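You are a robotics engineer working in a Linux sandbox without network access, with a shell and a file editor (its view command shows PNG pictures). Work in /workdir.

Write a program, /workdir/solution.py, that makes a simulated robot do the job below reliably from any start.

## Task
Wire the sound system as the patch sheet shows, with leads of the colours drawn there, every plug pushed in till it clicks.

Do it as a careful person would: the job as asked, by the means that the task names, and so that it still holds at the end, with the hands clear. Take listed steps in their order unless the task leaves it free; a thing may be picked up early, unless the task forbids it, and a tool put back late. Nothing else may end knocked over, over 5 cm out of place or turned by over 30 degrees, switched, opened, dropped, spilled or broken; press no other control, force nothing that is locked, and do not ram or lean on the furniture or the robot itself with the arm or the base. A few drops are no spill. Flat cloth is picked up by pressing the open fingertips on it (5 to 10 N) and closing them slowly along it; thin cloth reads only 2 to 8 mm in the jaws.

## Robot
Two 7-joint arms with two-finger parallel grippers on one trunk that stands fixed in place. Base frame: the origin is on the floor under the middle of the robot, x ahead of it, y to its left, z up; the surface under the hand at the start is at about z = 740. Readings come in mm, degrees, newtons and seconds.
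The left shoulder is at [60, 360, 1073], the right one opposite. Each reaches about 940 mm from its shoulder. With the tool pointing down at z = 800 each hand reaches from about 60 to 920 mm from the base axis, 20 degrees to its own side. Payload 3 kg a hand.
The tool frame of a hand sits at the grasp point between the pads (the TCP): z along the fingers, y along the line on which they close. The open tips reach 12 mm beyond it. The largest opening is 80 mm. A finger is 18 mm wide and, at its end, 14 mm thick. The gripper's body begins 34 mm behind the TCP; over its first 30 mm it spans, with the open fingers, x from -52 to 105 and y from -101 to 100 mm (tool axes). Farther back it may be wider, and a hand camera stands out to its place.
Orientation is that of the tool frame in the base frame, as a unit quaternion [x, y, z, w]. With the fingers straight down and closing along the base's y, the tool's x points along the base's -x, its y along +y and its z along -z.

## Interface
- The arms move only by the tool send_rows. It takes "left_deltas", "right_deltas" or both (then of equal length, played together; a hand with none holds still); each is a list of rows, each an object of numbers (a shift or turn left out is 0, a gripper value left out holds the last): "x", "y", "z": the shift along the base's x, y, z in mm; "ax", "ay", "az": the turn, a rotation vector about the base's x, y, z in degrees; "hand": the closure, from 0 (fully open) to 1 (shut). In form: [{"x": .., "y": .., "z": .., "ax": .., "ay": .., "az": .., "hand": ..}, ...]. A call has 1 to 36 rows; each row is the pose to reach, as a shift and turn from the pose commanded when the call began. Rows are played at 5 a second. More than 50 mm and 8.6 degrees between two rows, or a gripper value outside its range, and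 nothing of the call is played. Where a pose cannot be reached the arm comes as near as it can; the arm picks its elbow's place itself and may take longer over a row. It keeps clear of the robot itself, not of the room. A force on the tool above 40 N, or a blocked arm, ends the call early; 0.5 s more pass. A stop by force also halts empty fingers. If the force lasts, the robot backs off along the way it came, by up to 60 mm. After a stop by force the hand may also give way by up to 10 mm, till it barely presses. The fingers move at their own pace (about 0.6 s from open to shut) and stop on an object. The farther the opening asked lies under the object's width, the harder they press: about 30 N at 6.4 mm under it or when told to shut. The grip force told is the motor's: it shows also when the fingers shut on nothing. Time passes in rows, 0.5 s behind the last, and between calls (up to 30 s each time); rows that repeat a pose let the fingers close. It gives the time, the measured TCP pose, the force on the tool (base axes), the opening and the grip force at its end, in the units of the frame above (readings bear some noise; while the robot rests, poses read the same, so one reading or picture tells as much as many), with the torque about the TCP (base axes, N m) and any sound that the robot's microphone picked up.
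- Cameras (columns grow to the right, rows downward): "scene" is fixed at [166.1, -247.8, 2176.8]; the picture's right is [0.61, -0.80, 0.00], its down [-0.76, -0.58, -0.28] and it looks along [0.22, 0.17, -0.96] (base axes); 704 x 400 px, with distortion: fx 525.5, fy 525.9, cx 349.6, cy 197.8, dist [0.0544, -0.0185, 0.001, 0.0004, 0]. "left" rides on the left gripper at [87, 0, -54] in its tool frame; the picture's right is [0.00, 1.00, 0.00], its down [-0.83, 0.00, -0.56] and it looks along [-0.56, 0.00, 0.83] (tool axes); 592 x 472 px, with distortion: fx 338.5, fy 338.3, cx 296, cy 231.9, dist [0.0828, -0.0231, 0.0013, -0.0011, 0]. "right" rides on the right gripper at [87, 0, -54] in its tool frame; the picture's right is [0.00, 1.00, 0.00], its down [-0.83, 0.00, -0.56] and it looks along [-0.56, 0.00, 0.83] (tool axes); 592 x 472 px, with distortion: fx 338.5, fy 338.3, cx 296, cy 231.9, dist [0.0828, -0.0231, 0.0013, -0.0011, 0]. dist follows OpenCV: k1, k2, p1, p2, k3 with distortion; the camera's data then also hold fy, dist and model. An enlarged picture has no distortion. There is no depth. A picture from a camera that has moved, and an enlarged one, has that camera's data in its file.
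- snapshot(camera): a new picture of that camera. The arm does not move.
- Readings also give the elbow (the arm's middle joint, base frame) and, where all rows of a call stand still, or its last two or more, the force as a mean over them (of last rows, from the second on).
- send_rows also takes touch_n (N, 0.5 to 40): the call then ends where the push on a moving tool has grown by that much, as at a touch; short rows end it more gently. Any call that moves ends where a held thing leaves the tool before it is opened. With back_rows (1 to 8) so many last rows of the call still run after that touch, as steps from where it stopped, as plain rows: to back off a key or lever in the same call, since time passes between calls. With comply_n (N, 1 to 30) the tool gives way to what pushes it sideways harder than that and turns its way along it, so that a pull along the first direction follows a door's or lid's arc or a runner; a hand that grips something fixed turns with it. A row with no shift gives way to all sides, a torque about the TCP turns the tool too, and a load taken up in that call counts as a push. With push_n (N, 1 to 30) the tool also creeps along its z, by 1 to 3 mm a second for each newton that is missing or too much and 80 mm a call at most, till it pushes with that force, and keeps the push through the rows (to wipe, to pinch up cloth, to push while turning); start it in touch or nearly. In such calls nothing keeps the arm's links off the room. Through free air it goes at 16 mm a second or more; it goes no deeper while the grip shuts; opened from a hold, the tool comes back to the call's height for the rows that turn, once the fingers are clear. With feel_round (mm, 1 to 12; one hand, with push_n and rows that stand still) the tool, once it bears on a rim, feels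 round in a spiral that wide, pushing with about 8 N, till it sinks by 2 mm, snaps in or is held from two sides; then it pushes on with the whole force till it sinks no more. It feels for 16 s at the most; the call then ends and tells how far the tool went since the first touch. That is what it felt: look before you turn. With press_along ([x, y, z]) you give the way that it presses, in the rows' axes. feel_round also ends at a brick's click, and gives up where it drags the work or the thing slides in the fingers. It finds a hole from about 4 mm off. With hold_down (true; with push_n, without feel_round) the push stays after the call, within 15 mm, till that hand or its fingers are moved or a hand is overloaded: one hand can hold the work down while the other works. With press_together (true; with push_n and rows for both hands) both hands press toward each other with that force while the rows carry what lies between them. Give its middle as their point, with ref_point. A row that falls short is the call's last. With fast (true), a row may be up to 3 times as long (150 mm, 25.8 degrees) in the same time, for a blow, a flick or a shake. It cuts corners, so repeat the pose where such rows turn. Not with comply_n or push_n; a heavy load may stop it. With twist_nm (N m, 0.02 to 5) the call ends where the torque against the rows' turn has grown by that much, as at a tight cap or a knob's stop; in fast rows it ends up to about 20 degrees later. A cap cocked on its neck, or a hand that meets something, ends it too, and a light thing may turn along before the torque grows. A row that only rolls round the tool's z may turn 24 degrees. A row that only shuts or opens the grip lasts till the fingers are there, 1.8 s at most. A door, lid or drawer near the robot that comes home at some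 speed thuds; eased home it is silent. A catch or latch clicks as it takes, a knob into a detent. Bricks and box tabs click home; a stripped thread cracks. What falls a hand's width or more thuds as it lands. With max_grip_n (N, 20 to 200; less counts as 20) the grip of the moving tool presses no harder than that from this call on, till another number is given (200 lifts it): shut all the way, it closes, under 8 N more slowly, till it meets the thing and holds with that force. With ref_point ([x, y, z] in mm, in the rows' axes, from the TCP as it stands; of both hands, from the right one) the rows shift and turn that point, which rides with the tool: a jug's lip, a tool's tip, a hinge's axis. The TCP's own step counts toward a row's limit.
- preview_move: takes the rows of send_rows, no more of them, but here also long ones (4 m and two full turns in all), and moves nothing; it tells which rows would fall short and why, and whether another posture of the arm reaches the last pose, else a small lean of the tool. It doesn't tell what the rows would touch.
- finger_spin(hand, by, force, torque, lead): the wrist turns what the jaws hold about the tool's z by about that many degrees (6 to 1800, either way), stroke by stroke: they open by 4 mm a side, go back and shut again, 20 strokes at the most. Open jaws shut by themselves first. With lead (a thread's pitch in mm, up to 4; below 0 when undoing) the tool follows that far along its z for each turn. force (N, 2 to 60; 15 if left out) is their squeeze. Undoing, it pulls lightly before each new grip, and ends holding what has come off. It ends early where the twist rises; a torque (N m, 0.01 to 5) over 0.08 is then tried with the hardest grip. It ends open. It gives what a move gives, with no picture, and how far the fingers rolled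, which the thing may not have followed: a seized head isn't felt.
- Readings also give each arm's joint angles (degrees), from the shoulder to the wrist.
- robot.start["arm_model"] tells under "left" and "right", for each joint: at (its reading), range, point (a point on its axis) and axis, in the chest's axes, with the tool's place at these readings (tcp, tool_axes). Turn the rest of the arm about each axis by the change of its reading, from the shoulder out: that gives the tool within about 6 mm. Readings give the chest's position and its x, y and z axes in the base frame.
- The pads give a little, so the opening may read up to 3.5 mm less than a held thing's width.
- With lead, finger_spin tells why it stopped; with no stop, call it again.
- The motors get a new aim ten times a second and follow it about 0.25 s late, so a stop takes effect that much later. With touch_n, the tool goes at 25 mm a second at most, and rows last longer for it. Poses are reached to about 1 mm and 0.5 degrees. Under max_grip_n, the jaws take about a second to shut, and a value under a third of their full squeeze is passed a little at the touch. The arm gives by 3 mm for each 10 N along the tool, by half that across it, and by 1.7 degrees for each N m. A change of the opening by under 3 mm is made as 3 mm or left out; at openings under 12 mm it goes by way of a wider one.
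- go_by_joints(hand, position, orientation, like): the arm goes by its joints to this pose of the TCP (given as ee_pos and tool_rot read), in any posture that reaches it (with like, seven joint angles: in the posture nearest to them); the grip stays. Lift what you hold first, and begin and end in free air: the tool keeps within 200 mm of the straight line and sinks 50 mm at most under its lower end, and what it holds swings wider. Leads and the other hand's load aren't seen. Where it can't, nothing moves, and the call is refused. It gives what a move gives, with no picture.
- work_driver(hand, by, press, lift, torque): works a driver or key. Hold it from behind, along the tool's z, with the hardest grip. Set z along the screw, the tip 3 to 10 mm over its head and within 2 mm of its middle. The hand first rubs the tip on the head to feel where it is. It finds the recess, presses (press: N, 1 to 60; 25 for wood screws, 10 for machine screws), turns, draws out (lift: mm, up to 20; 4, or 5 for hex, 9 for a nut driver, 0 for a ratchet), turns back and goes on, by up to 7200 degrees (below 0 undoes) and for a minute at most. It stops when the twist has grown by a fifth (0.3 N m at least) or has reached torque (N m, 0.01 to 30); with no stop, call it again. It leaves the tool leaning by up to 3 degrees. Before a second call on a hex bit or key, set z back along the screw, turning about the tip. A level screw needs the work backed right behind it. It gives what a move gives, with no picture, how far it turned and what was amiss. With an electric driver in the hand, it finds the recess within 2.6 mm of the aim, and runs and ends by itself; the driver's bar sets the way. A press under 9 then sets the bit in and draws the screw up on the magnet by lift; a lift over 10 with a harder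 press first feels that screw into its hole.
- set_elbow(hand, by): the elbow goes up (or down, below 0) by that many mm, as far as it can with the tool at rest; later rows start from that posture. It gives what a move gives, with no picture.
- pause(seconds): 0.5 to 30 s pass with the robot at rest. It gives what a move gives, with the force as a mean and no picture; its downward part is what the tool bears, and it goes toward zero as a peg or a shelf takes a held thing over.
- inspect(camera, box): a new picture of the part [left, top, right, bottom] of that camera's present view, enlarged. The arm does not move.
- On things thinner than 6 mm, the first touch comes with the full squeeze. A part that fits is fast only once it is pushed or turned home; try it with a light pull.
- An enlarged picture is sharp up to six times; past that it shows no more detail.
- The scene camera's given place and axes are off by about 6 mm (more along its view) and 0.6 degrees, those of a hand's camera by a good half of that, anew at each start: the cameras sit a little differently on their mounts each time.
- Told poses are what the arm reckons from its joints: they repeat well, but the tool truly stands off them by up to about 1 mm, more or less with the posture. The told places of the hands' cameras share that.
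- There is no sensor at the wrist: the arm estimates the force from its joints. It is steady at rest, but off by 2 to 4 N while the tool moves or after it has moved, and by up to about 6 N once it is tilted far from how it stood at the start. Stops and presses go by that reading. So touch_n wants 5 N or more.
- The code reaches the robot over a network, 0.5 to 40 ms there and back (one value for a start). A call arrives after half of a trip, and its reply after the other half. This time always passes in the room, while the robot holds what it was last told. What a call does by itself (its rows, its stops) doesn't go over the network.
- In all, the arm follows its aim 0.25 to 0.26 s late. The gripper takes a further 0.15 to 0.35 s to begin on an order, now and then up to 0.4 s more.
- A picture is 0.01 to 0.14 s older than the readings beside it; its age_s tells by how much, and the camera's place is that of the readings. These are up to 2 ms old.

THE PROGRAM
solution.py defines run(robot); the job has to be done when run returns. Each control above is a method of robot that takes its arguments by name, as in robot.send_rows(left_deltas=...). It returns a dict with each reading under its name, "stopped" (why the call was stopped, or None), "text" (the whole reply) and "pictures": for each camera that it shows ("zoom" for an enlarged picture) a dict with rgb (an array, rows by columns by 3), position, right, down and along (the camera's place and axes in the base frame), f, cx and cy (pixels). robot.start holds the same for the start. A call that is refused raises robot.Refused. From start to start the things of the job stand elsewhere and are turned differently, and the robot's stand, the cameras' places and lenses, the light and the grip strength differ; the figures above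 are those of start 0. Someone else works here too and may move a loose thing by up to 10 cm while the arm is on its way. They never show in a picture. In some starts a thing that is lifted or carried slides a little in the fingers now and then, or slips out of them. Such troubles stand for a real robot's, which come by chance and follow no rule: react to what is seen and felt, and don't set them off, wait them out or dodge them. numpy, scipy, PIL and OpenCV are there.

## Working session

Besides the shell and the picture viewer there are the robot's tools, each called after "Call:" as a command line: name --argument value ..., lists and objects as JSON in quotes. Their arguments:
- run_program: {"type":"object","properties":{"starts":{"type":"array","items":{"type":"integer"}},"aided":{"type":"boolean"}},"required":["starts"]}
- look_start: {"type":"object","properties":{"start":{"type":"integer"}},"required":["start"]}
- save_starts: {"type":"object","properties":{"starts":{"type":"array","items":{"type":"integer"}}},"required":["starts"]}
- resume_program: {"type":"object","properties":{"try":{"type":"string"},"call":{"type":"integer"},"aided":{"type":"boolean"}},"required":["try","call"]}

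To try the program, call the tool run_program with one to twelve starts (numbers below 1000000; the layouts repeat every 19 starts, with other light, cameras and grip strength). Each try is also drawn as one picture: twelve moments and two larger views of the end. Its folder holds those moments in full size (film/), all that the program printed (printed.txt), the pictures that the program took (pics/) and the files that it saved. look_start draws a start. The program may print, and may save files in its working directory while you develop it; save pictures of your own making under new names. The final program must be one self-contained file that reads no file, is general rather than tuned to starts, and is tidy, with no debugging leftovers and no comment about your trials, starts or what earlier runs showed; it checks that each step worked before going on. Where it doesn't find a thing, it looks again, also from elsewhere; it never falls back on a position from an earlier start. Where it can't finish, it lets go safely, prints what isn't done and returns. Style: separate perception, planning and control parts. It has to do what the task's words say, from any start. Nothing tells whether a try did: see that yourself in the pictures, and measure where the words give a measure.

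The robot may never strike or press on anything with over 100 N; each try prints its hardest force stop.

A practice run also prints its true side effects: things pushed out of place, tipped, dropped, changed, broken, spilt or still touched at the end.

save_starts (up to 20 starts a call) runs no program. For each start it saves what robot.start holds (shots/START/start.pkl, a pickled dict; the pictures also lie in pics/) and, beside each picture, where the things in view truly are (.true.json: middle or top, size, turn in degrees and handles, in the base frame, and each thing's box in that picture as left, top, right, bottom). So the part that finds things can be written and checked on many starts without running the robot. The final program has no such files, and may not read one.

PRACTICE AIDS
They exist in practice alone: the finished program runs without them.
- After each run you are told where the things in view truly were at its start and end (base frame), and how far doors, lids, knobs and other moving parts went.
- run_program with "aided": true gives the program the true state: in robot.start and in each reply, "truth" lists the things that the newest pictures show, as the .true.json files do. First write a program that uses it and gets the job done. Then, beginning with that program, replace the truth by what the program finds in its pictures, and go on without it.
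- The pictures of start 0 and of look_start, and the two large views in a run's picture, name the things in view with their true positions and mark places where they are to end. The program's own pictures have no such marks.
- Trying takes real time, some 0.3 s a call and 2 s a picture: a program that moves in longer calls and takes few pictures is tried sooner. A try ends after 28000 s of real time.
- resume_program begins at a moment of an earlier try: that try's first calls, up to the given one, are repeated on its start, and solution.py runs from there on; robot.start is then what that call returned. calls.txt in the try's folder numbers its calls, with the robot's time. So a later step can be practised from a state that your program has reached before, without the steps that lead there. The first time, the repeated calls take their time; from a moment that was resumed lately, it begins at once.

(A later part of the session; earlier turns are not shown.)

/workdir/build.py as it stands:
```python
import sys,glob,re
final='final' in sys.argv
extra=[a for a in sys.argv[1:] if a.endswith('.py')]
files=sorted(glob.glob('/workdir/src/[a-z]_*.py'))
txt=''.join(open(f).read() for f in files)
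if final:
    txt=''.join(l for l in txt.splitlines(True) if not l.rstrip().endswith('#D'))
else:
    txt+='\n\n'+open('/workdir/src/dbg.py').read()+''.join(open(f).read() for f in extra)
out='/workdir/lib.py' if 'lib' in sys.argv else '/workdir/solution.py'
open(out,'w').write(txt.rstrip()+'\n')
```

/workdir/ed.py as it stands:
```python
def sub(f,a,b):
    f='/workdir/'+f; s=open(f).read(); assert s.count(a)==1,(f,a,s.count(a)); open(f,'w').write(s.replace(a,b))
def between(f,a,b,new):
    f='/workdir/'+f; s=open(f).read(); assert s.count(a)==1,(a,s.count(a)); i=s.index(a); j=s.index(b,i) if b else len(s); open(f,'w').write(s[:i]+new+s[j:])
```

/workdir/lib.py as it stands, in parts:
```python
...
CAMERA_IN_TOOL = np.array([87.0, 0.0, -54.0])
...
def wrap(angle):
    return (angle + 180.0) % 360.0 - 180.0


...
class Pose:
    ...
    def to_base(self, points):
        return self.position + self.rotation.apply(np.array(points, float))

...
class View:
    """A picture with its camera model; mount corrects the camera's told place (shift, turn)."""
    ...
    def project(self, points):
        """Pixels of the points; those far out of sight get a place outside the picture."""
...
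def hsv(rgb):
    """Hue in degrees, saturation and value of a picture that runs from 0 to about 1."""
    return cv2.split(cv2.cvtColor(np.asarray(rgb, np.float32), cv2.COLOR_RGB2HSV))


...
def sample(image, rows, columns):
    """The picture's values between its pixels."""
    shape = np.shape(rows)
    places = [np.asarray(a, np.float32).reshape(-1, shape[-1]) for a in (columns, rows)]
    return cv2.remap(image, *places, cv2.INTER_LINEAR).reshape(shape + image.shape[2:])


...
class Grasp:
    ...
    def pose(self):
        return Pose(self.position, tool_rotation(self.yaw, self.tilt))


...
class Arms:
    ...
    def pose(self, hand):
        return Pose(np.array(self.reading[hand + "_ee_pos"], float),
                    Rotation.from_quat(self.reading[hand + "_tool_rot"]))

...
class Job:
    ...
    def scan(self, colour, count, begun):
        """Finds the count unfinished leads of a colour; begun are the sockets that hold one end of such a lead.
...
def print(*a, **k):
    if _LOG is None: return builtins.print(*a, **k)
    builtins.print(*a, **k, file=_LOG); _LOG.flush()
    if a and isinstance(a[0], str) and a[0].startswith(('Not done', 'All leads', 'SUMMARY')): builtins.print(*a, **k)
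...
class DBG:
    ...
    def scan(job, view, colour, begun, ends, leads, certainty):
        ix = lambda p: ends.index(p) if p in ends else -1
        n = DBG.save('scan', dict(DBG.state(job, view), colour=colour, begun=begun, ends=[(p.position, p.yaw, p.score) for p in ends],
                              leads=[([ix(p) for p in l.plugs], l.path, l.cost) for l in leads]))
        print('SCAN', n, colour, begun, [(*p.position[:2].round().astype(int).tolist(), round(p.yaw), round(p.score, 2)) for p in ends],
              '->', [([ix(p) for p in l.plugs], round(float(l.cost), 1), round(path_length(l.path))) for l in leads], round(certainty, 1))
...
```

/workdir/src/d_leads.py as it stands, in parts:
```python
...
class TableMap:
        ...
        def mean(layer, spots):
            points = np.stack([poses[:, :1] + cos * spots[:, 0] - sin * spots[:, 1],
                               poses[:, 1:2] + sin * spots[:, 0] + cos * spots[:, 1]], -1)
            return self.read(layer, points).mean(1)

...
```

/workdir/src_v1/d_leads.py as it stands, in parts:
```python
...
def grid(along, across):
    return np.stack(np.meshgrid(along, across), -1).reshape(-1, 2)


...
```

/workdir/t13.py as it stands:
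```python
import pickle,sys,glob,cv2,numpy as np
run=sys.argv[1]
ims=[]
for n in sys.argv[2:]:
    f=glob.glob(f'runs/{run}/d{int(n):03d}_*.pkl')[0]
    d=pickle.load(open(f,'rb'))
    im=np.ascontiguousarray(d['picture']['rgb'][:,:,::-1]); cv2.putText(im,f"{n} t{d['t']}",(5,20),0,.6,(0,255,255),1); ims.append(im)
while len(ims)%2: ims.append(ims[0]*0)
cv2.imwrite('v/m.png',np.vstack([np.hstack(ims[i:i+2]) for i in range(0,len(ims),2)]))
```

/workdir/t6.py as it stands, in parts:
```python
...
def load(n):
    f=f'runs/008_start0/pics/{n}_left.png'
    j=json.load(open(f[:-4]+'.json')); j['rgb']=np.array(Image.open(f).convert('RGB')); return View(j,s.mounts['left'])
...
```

Call:
resume_program --try "027_start148" --call 298

```text
start 148: the program ran to its end; ended at 647 s after 13 calls; force stops 0; side effects: pa purple lead is still touched; picture: runs/028_start148/film.png
truly, at the start (base frame, mm): jack lead middle [433.0, 254.0, 745.0]; jack plug middle [565.0, 307.0, 748.0], turned -80.0 degrees; jack plug middle [574.0, 239.0, 748.0], turned -81.0 degrees; jack lead middle [393.0, 187.0, 745.0]; jack plug middle [534.0, 184.0, 748.0], turned -106.0 degrees; jack plug middle [519.0, 115.0, 748.0], turned -106.0 degrees; jack lead middle [399.0, 43.0, 743.0]; jack plug middle [541.0, 37.0, 748.0], turned -106.0 degrees; jack plug middle [522.0, -28.0, 748.0], turned -106.0 degrees; jack lead middle [418.0, -119.0, 743.0]; jack plug middle [560.0, -123.0, 748.0], turned -105.0 degrees; jack plug middle [542.0, -188.0, 748.0], turned -105.0 degrees; jack lead middle [393.0, -238.0, 746.0]; jack plug middle [523.0, -226.0, 750.0], turned 103.0 degrees; jack plug middle [517.0, -297.0, 748.0], turned 60.0 degrees; jack lead middle [390.0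, -364.0, 743.0]
truly, at the end (base frame, mm): jack lead middle [499.0, 182.0, 766.0]; jack plug middle [634.0, 250.0, 786.0], turned -90.0 degrees; jack plug middle [634.0, 128.0, 786.0], turned -90.0 degrees; jack lead middle [509.0, 121.0, 765.0]; jack plug middle [634.0, 205.0, 786.0], turned -90.0 degrees; jack plug middle [634.0, 83.0, 786.0], turned -90.0 degrees; jack lead middle [506.0, -67.0, 766.0]; jack plug middle [634.0, 38.0, 786.0], turned -90.0 degrees; jack plug middle [634.0, -175.0, 786.0], turned -90.0 degrees; jack lead middle [507.0, -114.0, 764.0]; jack plug middle [634.0, -7.0, 786.0], turned -90.0 degrees; jack plug middle [634.0, -220.0, 786.0], turned -90.0 degrees; jack lead middle [447.0, -433.0, 896.0]; jack plug middle [619.0, -399.0, 786.0], turned 93.0 degrees; jack plug middle [427.0, -548.0, 942.0], turned -137.0 degrees; jack lead middle [390.0, -370.0, 743.0]
```

```bash
cd /workdir/runs/028_start148 && python3 -c "
import cv2,numpy as np
r=lambda n:cv2.imread(n)
cv2.imwrite('/workdir/v/m.png',np.vstack([np.hstack([r('x_a_l.png'),r('x_b_l.png')]),np.hstack([r('x_c_l.png'),r('x_d_l.png')]),np.hstack([r('x_b_r.png'),r('x_d_r.png')])]))"
```

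```text
(no output)
```

View /workdir/v/m.png

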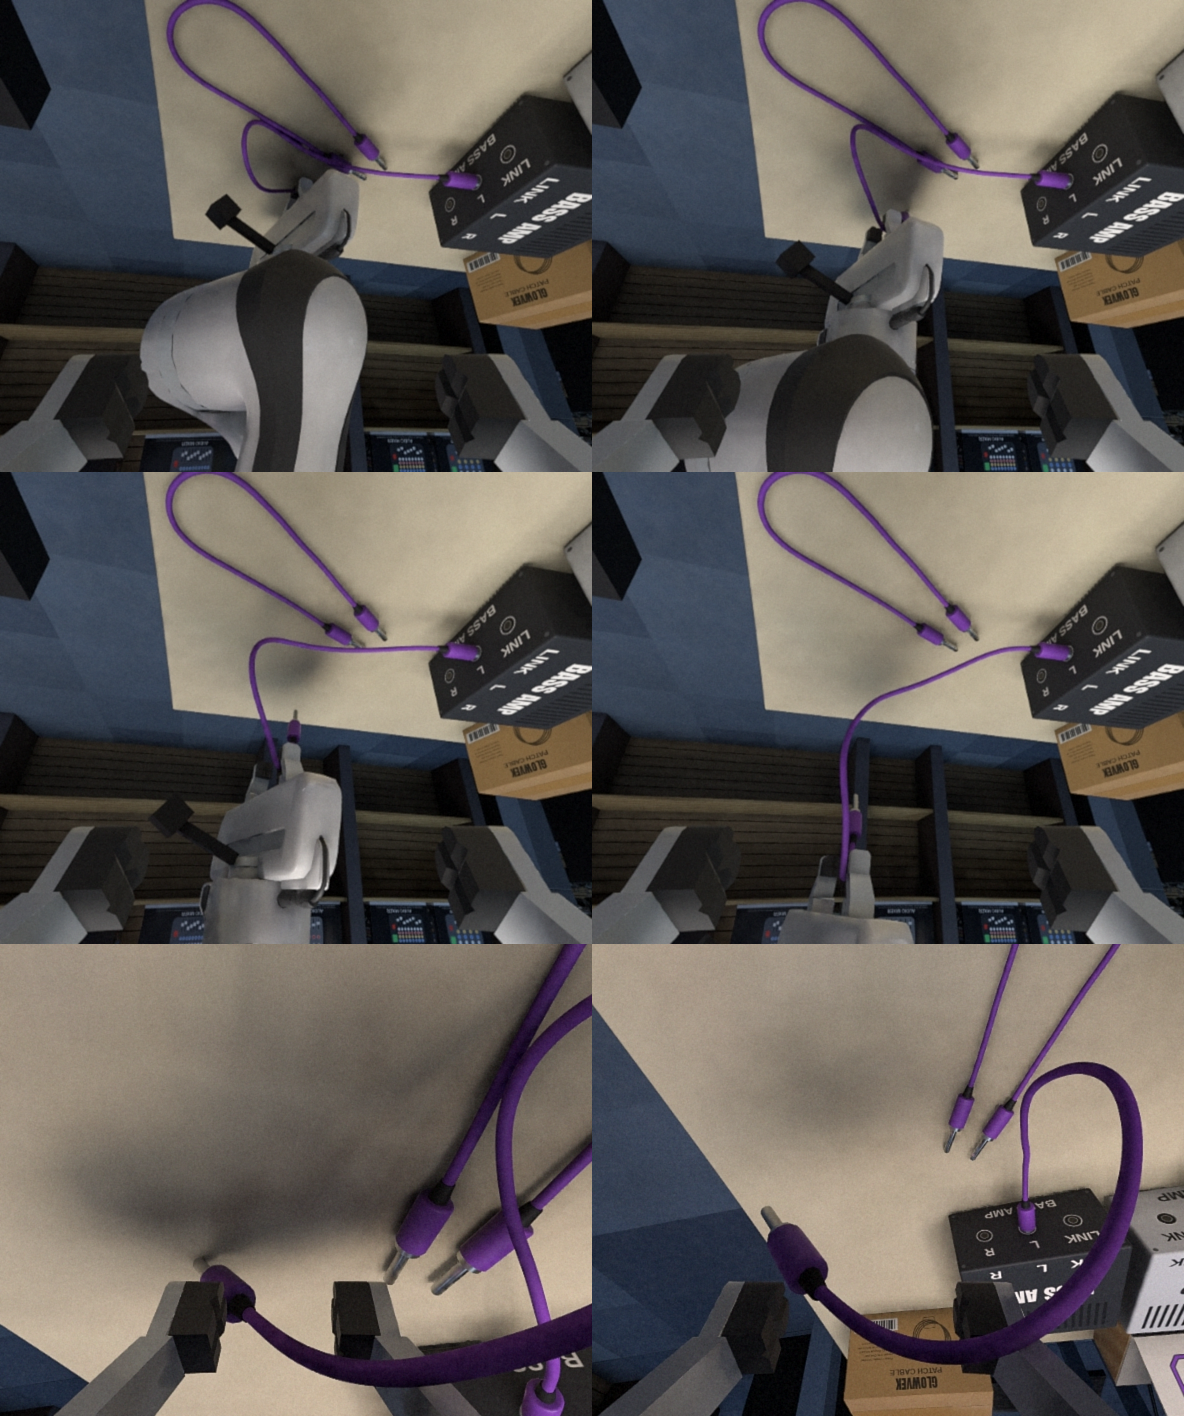

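```bash
cd /workdir && cat src/d_leads.py
```

```text
# ----------------------------------------------------------------------------------------------
# Perception: plugs and cords on the table
# ----------------------------------------------------------------------------------------------

@dataclass(eq=False)
class Plug:
    position: np.ndarray      # the barrel's middle
    yaw: float                # toward the tip
    colour: int
    score: float = 1.0

    def point(self, along, across=0.0):
        along, across = np.asarray(along, float)[..., None], np.asarray(across, float)[..., None]
        return self.position + along * heading(self.yaw) + across * heading(self.yaw + 90)

    def overlaps(self, other):
        """Whether the two would have their barrels or their boots in one place."""
        return any(np.linalg.norm(self.point(along)[:2] - other.point(along)[:2]) < gap for along, gap in ((0, 14), (-20, 7)))


def seated_plug(box, index, colour):
    return Plug(box.socket(index) - SHOULDER_AT * heading(box.yaw), box.yaw, colour)


@dataclass(eq=False)
class TableMap:
    """What lies on the table, as layers that run from 0 to 1. Rows run along x, columns along y."""
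    corner: np.ndarray
    step: float
    tints: list               # a layer for each colour of lead
    dark: np.ndarray          # the plugs' black boots
    metal: np.ndarray         # their pins
    seen: np.ndarray
    beyond: np.ndarray = None     # what is past the table's edge
    view: View = None

    BARREL = grid(np.linspace(-13, 13, 9), np.linspace(-6, 6, 5))
    AROUND = np.r_[grid(np.linspace(-12, 12, 5), [-10.5, 10.5]), grid([-18.5, 18.5], [-7, -5, 5, 7])]
    COLLAR = grid([17.5, 21, 25, 29], [-2, 0, 2])
    PIN = grid(np.linspace(26, 46, 6), [-1.5, 0, 1.5])
    BOOT = grid([-18, -20, -22], [-1, 0, 1])
    CORD = grid([-28, -31, -34], [0])

    def __post_init__(self):
        self.coloured = np.max(self.tints, 0)

    def cells(self, points):
        return (np.asarray(points)[..., :2] - self.corner[:2]) / self.step

    def points(self, mask):
        return self.corner[:2] + self.step * np.argwhere(mask)

    def read(self, layer, points):
        cells = self.cells(points)
        return sample(layer, cells[..., 0], cells[..., 1])

    def as_seen(self, plug):
        """Where a raised plug shows in the map."""
        return Plug(self.view.at_height(plug.position, self.corner[2]), plug.yaw, plug.colour)

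    def lifted(self, layer, height):
        """A layer as it would lie if all that it shows were at this height over the table."""
        camera = self.view.position
        scale = (camera[2] - self.corner[2]) / (camera[2] - TABLE_Z - height)
        row, column = self.cells(camera) * (1 - scale)
        return cv2.warpAffine(layer, np.array([[scale, 0, column], [0, scale, row]]), layer.shape[::-1],
                              flags=cv2.INTER_LINEAR | cv2.WARP_INVERSE_MAP)

    def outline(self, balls):
        """The cells that these balls (x, y, z, radius) cover."""
        cover = np.zeros(self.seen.shape, np.uint8)
        for cell, radius in zip(self.cells(self.view.at_height(balls[:, :3], self.corner[2])), balls[:, 3]):
            cv2.circle(cover, (round(4 * cell[1]), round(4 * cell[0])), round(4 * radius / self.step), 1, -1, shift=2)
        return cover

    def widths(self, colour, cord):
        """How wide that colour shows across each point of a cord in space."""
        path = self.view.at_height(cord, self.corner[2])[:, :2]
        return self.read(self.tints[colour], beside(path, np.arange(-10.0, 10.1))).sum(1)

    def plug_scores(self, colour, poses):
        """How much a plug of this colour shows at each pose (x, y, yaw); 1.8 at the most."""
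        cos, sin = (f(np.radians(poses[:, 2:])) for f in (np.cos, np.sin))

        def mean(layer, spots):
            points = np.stack([poses[:, :1] + cos * spots[:, 0] - sin * spots[:, 1],
                               poses[:, 1:2] + sin * spots[:, 0] + cos * spots[:, 1]], -1)
            return self.read(layer, points).mean(1)

        own = self.tints[colour]
        barrel = 0.4 * mean(own, self.BARREL) + 0.6 * np.minimum(mean(self.coloured, self.BARREL),
                                                                 2 * mean(own, self.BARREL))
        return (barrel ** 2 - 0.4 * mean(own, self.AROUND) - 0.3 * mean(own, self.COLLAR) + 0.4 * mean(self.metal, self.PIN)
                + 0.25 * mean(self.dark, self.BOOT) - 0.1 * mean(own, self.BOOT) + 0.15 * mean(self.coloured, self.CORD))

    def fit_plug(self, colour, seed):
        """The likeliest plug whose barrel lies at this place."""
        poses = np.array([(*(seed + along * heading(yaw)[:2]), yaw) for yaw in range(0, 360, 8) for along in range(-12, 13, 2)])
        moves = np.array(list(itertools.product((0, -1, 1, -2, 2), repeat=3)))
        for size in ([1.5, 1.5, 4], [0.7, 0.7, 2], [0.3, 0.3, 0.8], [0, 0, 0]):
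            scores = self.plug_scores(colour, poses)
            pose = poses[np.argmax(scores)]
            poses = pose + moves * size
        return Plug(np.r_[pose[:2], self.corner[2]], float(wrap(pose[2])), colour, float(scores.max()))

    def find_plugs(self, colour):
        """The plugs of a colour that show in the map, the clearest first."""
        thick = cv2.GaussianBlur(self.tints[colour], (0, 0), 4.5 / self.step)
        seeds, found, plugs = self.points(thick > 0.55)[np.argsort(-thick[thick > 0.55])], [], []
        while len(seeds):
            found.append(self.fit_plug(colour, seeds[0]))
            along, across = local(seeds, found[-1].position, found[-1].yaw)
            covered = (np.abs(along) < BARREL_HALF + 2) & (np.abs(across) < BARREL_RADIUS + 1) & (found[-1].score > 1.4)
            seeds = seeds[~covered & (np.linalg.norm(seeds - seeds[0], axis=1) > 8)]
        for plug in sorted(found, key=lambda plug: -plug.score):
            if plug.score > 1.1 and not any(plug.overlaps(other) for other in plugs):
                plugs.append(plug)
        return plugs

    def follow_cord(self, plug, others, length=520.0):
        """Follows a plug's cord, which is stiff, through its crossings.

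        Gives for each of the other plugs that it may lead to a list of (cost, path), and the best open path.
        Where that hangs over the table's edge, it is drawn straight on to the cord's full length.
        """
        stride, turns = 4.0, np.radians(np.arange(-20.0, 20.1, 2.5))
        own = cv2.GaussianBlur(self.tints[plug.colour], (0, 0), 1.2 / self.step)
        ridge = np.minimum(own / 0.8, 1.0)
        hidden = np.maximum(self.coloured - self.tints[plug.colour], ~self.seen).astype(np.float32)
        price = (3.0 * (1 - ridge) ** 2 * (1 - 0.85 * cv2.dilate(hidden, np.ones((5, 5))))).astype(np.float32)
        angle = np.radians(plug.yaw + 180 + np.array([-8.0, 0.0, 8.0]).repeat(3))
        place = plug.point(np.full(9, BOOT_END_AT), np.tile([-1.5, 0, 1.5], 3))[:, :2]
        cost, bend = np.zeros(9), np.zeros(9)
        places, parents, arrivals = [place], [], {other: [] for other in others}

        def path_to(level, index):
            path = []
            for k in range(level, -1, -1):
                path.append(places[k][index])
                index = parents[k - 1][index] if k else 0
            return np.array(path[::-1])

        open_end, hanging = 12, None
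        for level in range(1, int(length / stride)):
            parent = np.repeat(np.arange(len(cost)), len(turns))
            turn = np.tile(turns, len(cost))
            angle = angle[parent] + turn
            step = stride * np.c_[np.cos(angle), np.sin(angle)]
            place = place[parent] + step
            met = self.read(price, np.stack([place, place - step / 2], 1)).mean(1)
            cost = cost[parent] + met + 6.0 * turn ** 2 + 10.0 * (turn - bend[parent]) ** 2
            bend = 0.6 * bend[parent] + 0.4 * turn
            order = np.argsort(cost)
            order = order[cost[order] < cost[order[0]] + 14]
            keys = np.round(np.c_[place[order] / 1.5, angle[order] / 0.07]).astype(np.int64) @ [1 << 40, 1 << 20, 1]
            keep = order[np.sort(np.unique(keys, return_index=True)[1])[:900]]
            place, angle, cost, bend = place[keep], angle[keep], cost[keep], bend[keep]
            places.append(place)
            parents.append(parent[keep])
            if self.read(ridge, place[:1])[0] > 0.5 and cost[0] < 6 + 0.3 * level and level * stride < CORD_LENGTH + 50:
                open_end = max(level, open_end)
            over = (self.read(self.beyond, place) > 0.5) & (cost < min(cost[0] + 2, 6 + 0.1 * level))
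            if hanging is None and over.any() and 3 < level < CORD_LENGTH / stride:
                path = path_to(level, int(np.argmax(over)))
                rest = (CORD_LENGTH - level * stride) * unit(path[-1] - path[-3])
                hanging = resampled(np.r_[path, [path[-1] + rest]], stride)
            for other in others:
                miss = np.linalg.norm(place - other.point(BOOT_END_AT - 2)[:2], axis=1)
                skew = np.abs(wrap(np.degrees(angle) - other.yaw))
                total = np.where((miss < 5) & (skew < 35), cost + (miss / 4) ** 2 + (skew / 20) ** 2, np.inf)
                if np.isfinite(total.min()):
                    arrivals[other].append((float(total.min()), path_to(level, int(np.argmin(total)))))
        return arrivals, path_to(open_end, 0) if hanging is None else hanging


def map_table(view, hues, row, units, middle, size, step):
    """A picture laid flat on the level plane through middle and split into layers; these units are left out."""
    corner = middle - np.r_[size, 0.0] / 2
    shape = tuple(int(length / step) for length in size)
    image, seen = view.flatten(corner, [step, 0, 0], [0, step, 0], shape)
    cover = np.zeros(shape, np.uint8)
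    for box in units:
        half = box.half_width() + 3
        corners = [box.front().point(left, before, up)
                   for left in (-half, half) for before in (1.0, -400.0) for up in (0.0, UNIT_HEIGHT)]
        cells = (view.at_height(corners, corner[2]) - corner)[:, 1::-1] / step
        cv2.fillConvexPoly(cover, cv2.convexHull(cells.astype(np.int32)), 1)
    beyond = row.before(corner[:2] + step * np.moveaxis(np.indices(shape), 0, -1)) > row.depth
    seen &= (cover == 0) & ~beyond
    hue, saturation, value = hsv(cv2.GaussianBlur(balanced(image, seen), (0, 0), 0.7 / step))
    tints = []
    for tint in hues:
        near = np.clip((32 - np.abs(wrap(hue - tint))) / 12, 0, 1) * np.clip((value - 0.12) / 0.1, 0, 1) * seen
        full = max(np.percentile(np.r_[saturation[(near > 0.9) & (saturation > 0.3)], 0.5], 70), 0.45)
        tints.append((near * np.clip((saturation / full - 0.4) / 0.35, 0, 1)).astype(np.float32))
    plain = ((1 - np.max(tints, 0)) * seen).astype(np.float32)
    around = cv2.morphologyEx(value, cv2.MORPH_CLOSE, cv2.getStructuringElement(cv2.MORPH_ELLIPSE, (int(13 / step),) * 2))
    darker = (1 - value / (around + 1e-3)) * (around > 0.4)
    dark, metal = (np.clip((darker - least) / span, 0, 1) * plain for least, span in ((0.3, 0.25), (0.04, 0.16)))
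    table = TableMap(corner, step, tints, dark, metal, seen, beyond.astype(np.float32), view)
    table.image = balanced(image, seen)  #D
    return table


def seat_shift(view, hues, box, index, colour):
    """How far the plug in a socket is from where it should be, seen from above. None if no plug shows there."""
    home = seated_plug(box, index, colour)
    table = map_table(view, hues, box.front(), [], home.point(-10), (180, 150), 0.5)
    places = home.point(*grid(np.arange(-26.0, 22.1, 0.5), np.arange(-12.0, 12.1)).T)
    scores = table.plug_scores(colour, np.c_[places[:, :2], np.full(len(places), box.yaw)])
    print('   seat', index, places[np.argmax(scores)] - home.position, scores.max().round(2))  #D
    return np.median(places[scores > scores.max() - 0.01], 0) - home.position if scores.max() > 0.7 else None


def cheapest_way(costs):
    """The index of the cheapest smooth way through a stack of layers of costs, one cell in each."""
    steps = grid(np.arange(-1, 2), np.arange(-2, 3))
    tolls, totals = 0.08 * (steps ** 2).sum(1), [costs[0]]
    for layer in costs[1:]:
        padded = np.pad(totals[-1], 2, constant_values=np.inf)
        totals.append(layer + np.min([np.roll(padded, step, (0, 1)) + toll for step, toll in zip(steps, tolls)], 0)[2:-2, 2:-2])
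    cells = [np.array(np.unravel_index(np.argmin(totals[-1]), totals[-1].shape))]
    for total in totals[-2::-1]:
        near = np.clip(cells[-1] + steps, 0, np.array(total.shape) - 1)
        cells.append(near[np.argmin(total[tuple(near.T)] + tolls)])
    return np.arange(len(costs)), *np.array(cells[::-1]).T


class Relief:
    """Maps of one part of the table from three sides, joined to tell how high things are."""
    HEIGHTS = np.arange(-10.0, 59.0, 2.0)

    def __init__(self, tables):
        self.tables = tables
        self.bare = [np.clip(table.seen - table.coloured - table.dark, 0, 1) for table in tables]

    def _lifted(self, layers, height):
        return np.array([table.lifted(layer, height) for table, layer in zip(self.tables, layers)])

    def _most(self, layers, height):
        """What at least two of the maps show at one place of this height."""
        a, b, c = self._lifted(layers, height)
        return np.maximum(np.minimum(a, b), np.minimum(np.maximum(a, b), c))

    def _filled(self, layers, height):
        """The same, where the third doesn't see the bare table either."""
        return np.minimum(self._most(layers, height), 1 - self._lifted(self.bare, height).max(0))

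    def lying(self):
        """The map of what lies on the table itself."""
        tints = [np.max([self._filled(layers, height) for height in (0.0, 2.5, 5.0, 7.5)], 0)
                 for layers in zip(*(table.tints for table in self.tables))]
        dark, metal, seen = (self._most(layers, BARREL_RADIUS) for layers in zip(
            *((table.dark, table.metal, table.seen.astype(np.float32)) for table in self.tables)))
        return TableMap(self.tables[0].corner, self.tables[0].step, tints, dark, metal, seen > 0.5)

    def course(self, lead, lies_flat):
        """The lead's cord in space, as (x, y, height over the table) every 4 mm, and in how many maps it shows alone.

        From a plug that lies flat it rises only slowly, which tells it from a like cord that runs over it.
        """
        colour = lead.plugs[0].colour
        flat = np.insert(beside(resampled(lead.path, 4.0), np.arange(-4.0, 4.1)), 2, TABLE_Z + LYING_HEIGHT, axis=2)
        points = np.stack([lead.view.at_height(flat, TABLE_Z + height) for height in np.arange(2.0, 75.0, 1.5)], 2)
        heights, ceilings = points[..., 2] - TABLE_Z, 13.0 + np.arange(len(points))[:, None, None]
        misfit = 0.003 * heights + 0.1 * np.maximum(heights - ceilings, 0) * lies_flat
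        for table in self.tables:
            own = table.tints[colour]
            price = 1 - cv2.GaussianBlur(own + 0.5 * (table.coloured - own) + 0.5 * ~table.seen, (0, 0), 1.5 / table.step)
            misfit += table.read(price.astype(np.float32), table.view.at_height(points, table.corner[2]))
        cord = ndimage.uniform_filter1d(points[cheapest_way(misfit)], 3, axis=0, mode="nearest")
        widths = np.sort([table.widths(colour, cord) for table in self.tables], 0)
        return cord - TABLE_Z * UP, (widths < 6.8).sum(0) * (widths[1] > 3.0)

    def others(self, plug, cord):
        """The cords and barrels but for this plug and its cord, as (x, y, height over the table)."""
        balls = [np.insert(resampled(cord, 2.0) + TABLE_Z * UP, 3, CORD_RADIUS + 3.0, axis=1)]
        barrel = plug.point(*grid(np.arange(-14.0, 14.1, 2.0), [-5.0, 0.0, 5.0]).T)[:, :2]
        balls += [np.c_[barrel, np.tile([TABLE_Z + height, 5.0], (len(barrel), 1))] for height in (3.0, 8.0, 13.0)]
        tints = list(zip(*(table.tints for table in self.tables)))
        own = tints[plug.colour]
        tints[plug.colour] = rest = [layer * (1 - table.outline(np.concatenate(balls))) for table, layer in zip(self.tables, own)]
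        filled = np.stack([np.max([self._filled(layers, height) for layers in tints], 0) for height in self.HEIGHTS], -1) > 0.5
        for k in np.flatnonzero(self.HEIGHTS > 20):         # a like cord right over this one stands out in one map only
            filled[..., k] |= np.minimum(self._lifted(own, self.HEIGHTS[k]).min(0), self._lifted(rest, self.HEIGHTS[k]).max(0)) > 0.5
        edges = np.diff(filled.astype(np.int8), prepend=0, append=0)
        bottom, top = np.argwhere(edges > 0), np.argwhere(edges < 0)
        heights = (self.HEIGHTS[bottom[:, 2]] + self.HEIGHTS[top[:, 2] - 1]) / 2
        points = np.c_[self.tables[0].corner[:2] + self.tables[0].step * bottom[:, :2], heights]
        return points[(heights > -4) & (heights < SOCKET_HEIGHT + 6)]


def over_barrel(plug, others):
    """The stretch of a cord that shows at both ends of a barrel, but not against the barrel's like colour."""
    along, across = local(others, plug.position, plug.yaw)
    ends = [others[(side * along > 12) & (side * along < 32) & (np.abs(across) < 13) & (others[:, 2] > 9)]
            for side in (-1, 1)]
    if min(map(len, ends)) < 20:
        return others[:0]
    return beside(resampled(np.array([np.median(end, 0) for end in ends]), 1.0), np.arange(-2.0, 2.1)).reshape(-1, 3)


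@dataclass(eq=False)
class Lead:
    """Two plugs and the cord from the first to the second, as they show in the map of a view."""
    plugs: tuple
    path: np.ndarray
    cost: float
    view: View

    def reversed(self):
        return Lead(self.plugs[::-1], self.path[::-1], self.cost, self.view)


def trace_leads(table, anchors, loose):
    """The likeliest cord between every two of the plugs, and from each of them to a plug that doesn't show."""
    leads, ends = {}, anchors + loose
    for end in ends:
        arrivals, path = table.follow_cord(end, [other for other in ends if other is not end])
        yaw = yaw_of(path[-1] - path[-3])
        unseen = Plug(np.r_[path[-1], end.position[2]] - BOOT_END_AT * heading(yaw), yaw, end.colour, 0.0)
        leads[frozenset([end])] = Lead((end, unseen), path, 25.0, table.view)
        for other, routes in arrivals.items():
            stretch, spread = (1.02, 22.0) if end in anchors or other in anchors else (1.0, 10.0)
            for cost, path in routes:
                cost += 4.0 * np.log1p(((path_length(path) - stretch * CORD_LENGTH) / spread) ** 2)
                key = frozenset((end, other))
                if key not in leads or cost < leads[key].cost:
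                    leads[key] = Lead((end, other), path, cost, table.view)
    for first, second in itertools.combinations(ends, 2):
        key = frozenset((first, second))
        if key not in leads or leads[key].cost > 30.0:
            parts = leads[frozenset([first])].path, leads[frozenset([second])].path[::-1]
            leads[key] = Lead((first, second), np.concatenate(parts), 30.0, table.view)
    return leads


def pairings(ends, leads, count):
    """Every way to make count leads of the plugs; a plug may be left over as a false one."""
    if count == 0:
        yield []
    elif ends:
        yield from pairings(ends[1:], leads, count)
        for other in ends:
            for rest in pairings([end for end in ends[1:] if end is not other], leads, count - 1):
                yield [leads[frozenset((ends[0], other))]] + rest


def sort_out(table, anchors, loose, count, before):
    """Which plugs belong together. anchors are seated ends, before the plugs of the last look.

    Gives how certain the answer is, and the leads.
    """
    def price(leads):
        plugs = [plug for lead in leads for plug in lead.plugs]
        total = sum(lead.cost + 12.0 * max(1.4 - plug.score, 0) * (plug in loose) for lead in leads for plug in lead.plugs) / 2
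        untouched = [plug for lead in leads if anchors and not set(anchors) & set(lead.plugs) for plug in lead.plugs]
        return (total + 20.0 * sum(plug.score - 1.1 for plug in loose if plug not in plugs)
                + sum(min([np.linalg.norm(plug.position - old.position) / 20 for old in before] + [1.5]) for plug in untouched))

    options = [leads for leads in pairings(anchors + loose, trace_leads(table, anchors, loose), count)
               if sum(bool(set(anchors) & set(lead.plugs)) for lead in leads) == len(anchors)]
    options.sort(key=price)
    if not options:
        return -np.inf, []
    margin = min([price(other) - price(options[0]) for other in options[1:2]] + [20.0])
    return margin - 30.0 * sum(plug.score == 0 for lead in options[0] for plug in lead.plugs), options[0]
```

```bash
cd /workdir && python3 build.py lib && cat > t14.py <<'E'
import pickle,sys,glob,cv2,numpy as np
from lib import *
def pose_of(v):
    r,d,a=v.told_axes
    s,c=np.sin(np.radians(34)),np.cos(np.radians(34))
    R=np.stack([-c*d-s*a, r, -s*d+c*a],1)
    rot=Rotation.from_matrix(R)
    return Pose(v.told_position-rot.apply(CAMERA_IN_TOOL),rot)
if __name__=='__main__':
    ims=[]
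    for run in sorted(glob.glob('runs/027_*'))[:12]:
        d=pickle.load(open(sorted(glob.glob(run+'/d*scan.pkl'))[-1],'rb'))
        v=View(d['picture'],d['mount']); p=pose_of(v)
        im=cv2.resize(v.rgb[:,:,::-1],None,fx=2,fy=2)
        for z in (8,0,-8,-16,-24):
          for y in (40,46,52):
            for x,col in ((9,(0,0,255)),(-9,(0,255,0))):
                if x<0 and y>40: continue
                u=v.project(p.to_base([[x,y,z]]))[0]*2
                cv2.circle(im,tuple(int(t) for t in u),2,col,-1)
        ims.append(im[620:944,780:1184])
    cv2.imwrite('v/m.png',np.vstack([np.hstack(ims[i:i+3]) for i in range(0,9,3)]))
E
python3 t14.py
```

```text
(no output)
```

View /workdir/v/m.png

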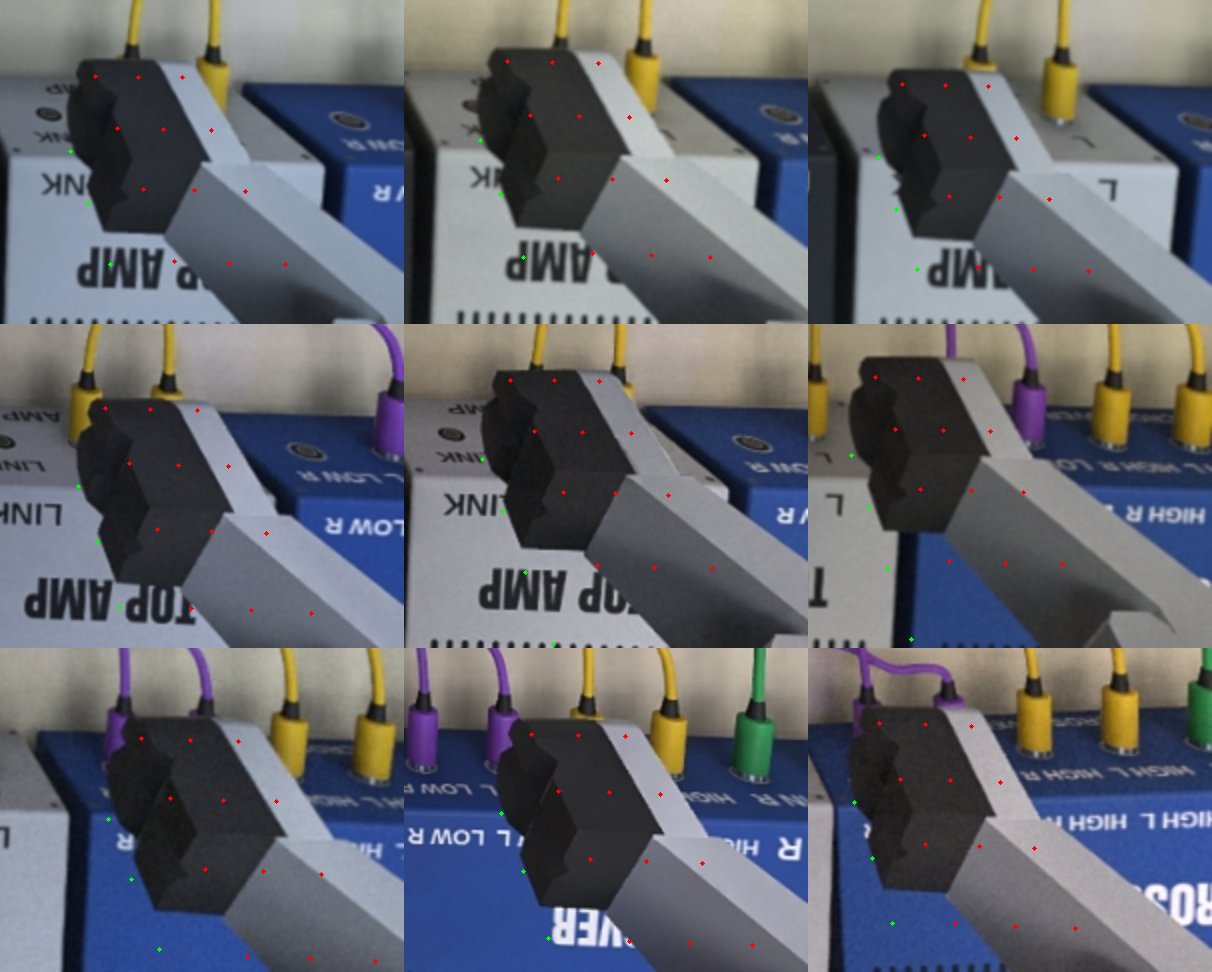

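```bash
cd /workdir && python3 - <<'E'
from ed import *
sub('src/d_leads.py','def cheapest_way(costs):','''def cord_on_fingers(view, pose, opening):
    """Whether a cord hangs on the hand whose camera took the view, so that a colour shows on its grey fingers."""
    outward, along = grid(np.arange(1.0, 12.0), np.arange(-16.0, 7.0)).T
    across = opening / 2 + outward + 0.5 * np.maximum(-8 - along, 0)
    faces = [pose.to_base(np.c_[np.full(len(along), 9.0), side * across, along]) for side in (-1, 1)]
    columns, rows = view.project(faces).T
    _, saturation, value = hsv(sample(cv2.GaussianBlur(view.rgb, (0, 0), 2.0), rows, columns) / 255)
    cord_on_fingers.stat = int(np.sum((saturation > 0.5) & (value > 0.15))), float(np.percentile(saturation[value > 0.15], 97))  #D
    return np.sum((saturation > 0.5) & (value > 0.15)) > 15


def cheapest_way(costs):''')
E
python3 build.py lib && cat > t15.py <<'E'
from t14 import *
res=[]
for f in sorted(glob.glob('runs/0[12]*/d*.pkl')):
    if 'held' in f or f<'runs/013': continue
    d=pickle.load(open(f,'rb'))
    for k,pic in enumerate(d.get('pictures',[d['picture']])[:1]):
        v=View(pic,d['mount']); cord_on_fingers(v,pose_of(v),80.)
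        res.append((*cord_on_fingers.stat,f))
print(len(res))
res.sort(reverse=True)
for r in res[:25]: print(r)
s=np.array([r[1] for r in res if r[0]==0]); print(np.percentile(s,[50,90,99,100]))
E
time python3 t15.py
```

```text
3160
(82, 0.6199998259544373, 'runs/027_start148/d034_seat.pkl')
(64, 0.6180300712585449, 'runs/027_start148/d036_scan.pkl')
(62, 0.6157115697860718, 'runs/027_start148/d038_scan.pkl')
(58, 0.6902393698692322, 'runs/013_start101/d010_scan.pkl')
(58, 0.6070713400840759, 'runs/027_start148/d035_scan.pkl')
(57, 0.7021274566650391, 'runs/013_start101/d011_scan.pkl')
(46, 0.6119144558906555, 'runs/027_start148/d037_scan.pkl')
(4, 0.41999974846839905, 'runs/027_start139/d027_close.pkl')
(0, 0.45346352458000183, 'runs/017_start110/d141_close.pkl')
(0, 0.4478742182254791, 'runs/017_start110/d116_close.pkl')
(0, 0.4383559823036194, 'runs/017_start110/d160_close.pkl')
(0, 0.4383559823036194, 'runs/017_start110/d048_close.pkl')
(0, 0.4374997913837433, 'runs/017_start110/d109_close.pkl')
(0, 0.4366195499897003, 'runs/017_start110/d128_close.pkl')
(0, 0.4329812228679657, 'runs/017_start110/d154_close.pkl')
(0, 0.42989540100097656, 'runs/017_start110/d147_close.pkl')
(0, 0.42857125401496887, 'runs/017_start110/d185_close.pkl')
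(0, 0.42647039890289307, 'runs/017_start110/d166_close.pkl')
(0, 0.42511895298957825, 'runs/017_start110/d173_close.pkl')
(0, 0.4225350320339203, 'runs/017_start110/d122_close.pkl')
(0, 0.41891875863075256, 'runs/017_start110/d179_close.pkl')
(0, 0.40162190794944763, 'runs/017_start110/d135_close.pkl')
(0, 0.38922613859176636, 'runs/016_start115/d043_end.pkl')
(0, 0.36743277311325073, 'runs/013_start96/d041_end.pkl')
(0, 0.3650800883769989, 'runs/026_start134/d041_end.pkl')
[0.15 0.25 0.33 0.45]
real	0m22.316s
user	0m16.702s
sys	0m6.220s
```

```bash
cd /workdir && python3 - <<'E'
from ed import *
between('src/d_leads.py','def cord_on_fingers','def cheapest_way','''def cord_on_fingers(view, pose, opening, hues):
    """Whether a cord hangs on the hand whose camera took the view, so that its colour shows on the grey fingers."""
    outward, along = grid(np.arange(1.0, 12.0), np.arange(-16.0, 7.0)).T
    across = opening / 2 + outward + 0.5 * np.maximum(-8 - along, 0)
    faces = [pose.to_base(np.c_[np.full(len(along), 9.0), side * across, along]) for side in (-1, 1)]
    columns, rows = view.project(faces).T
    colours = sample(cv2.GaussianBlur(view.rgb, (0, 0), 2.0), rows, columns) + 1.0
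    cast = np.median(colours / colours.mean(-1, keepdims=True), (0, 1))
    hue, saturation, value = hsv(colours / cast / 255)
    tinted = np.min([np.abs(wrap(hue - tint)) for tint in hues], 0) < 25
    cord_on_fingers.stat = int(np.sum(tinted & (saturation > 0.45) & (value > 0.15))), float(np.percentile((saturation*tinted)[value > 0.15], 97))  #D
    return np.sum(tinted & (saturation > 0.45) & (value > 0.15)) > 15


''')
E
grep -n "def cheapest_way\|def cord_on" src/d_leads.py; python3 build.py lib && sed -i "s/pose_of(v),80.)/pose_of(v),80.,d['hues'])/; s/res\[:25\]/res[:14]/" t15.py && python3 t15.py; python3 t13.py 013_start101 9 10 11
```

```text
215:def cord_on_fingers(view, pose, opening, hues):
229:def cheapest_way(costs):
3160
(82, 0.6033137440681458, 'runs/027_start148/d034_seat.pkl')
(65, 0.6008598208427429, 'runs/027_start148/d036_scan.pkl')
(63, 0.5940262079238892, 'runs/027_start148/d038_scan.pkl')
(61, 0.5832388997077942, 'runs/027_start148/d035_scan.pkl')
(59, 0.6897801756858826, 'runs/013_start101/d011_scan.pkl')
(58, 0.6763522624969482, 'runs/013_start101/d010_scan.pkl')
(47, 0.5936987996101379, 'runs/027_start148/d037_scan.pkl')
(0, 0.3514396548271179, 'runs/017_start110/d141_close.pkl')
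(0, 0.3399491608142853, 'runs/017_start110/d116_close.pkl')
(0, 0.33636239171028137, 'runs/017_start110/d128_close.pkl')
(0, 0.33530160784721375, 'runs/017_start110/d147_close.pkl')
(0, 0.3330710530281067, 'runs/017_start110/d160_close.pkl')
(0, 0.3317292332649231, 'runs/017_start110/d109_close.pkl')
(0, 0.3312085270881653, 'runs/017_start110/d185_close.pkl')
[0.03 0.08 0.15 0.35]
```

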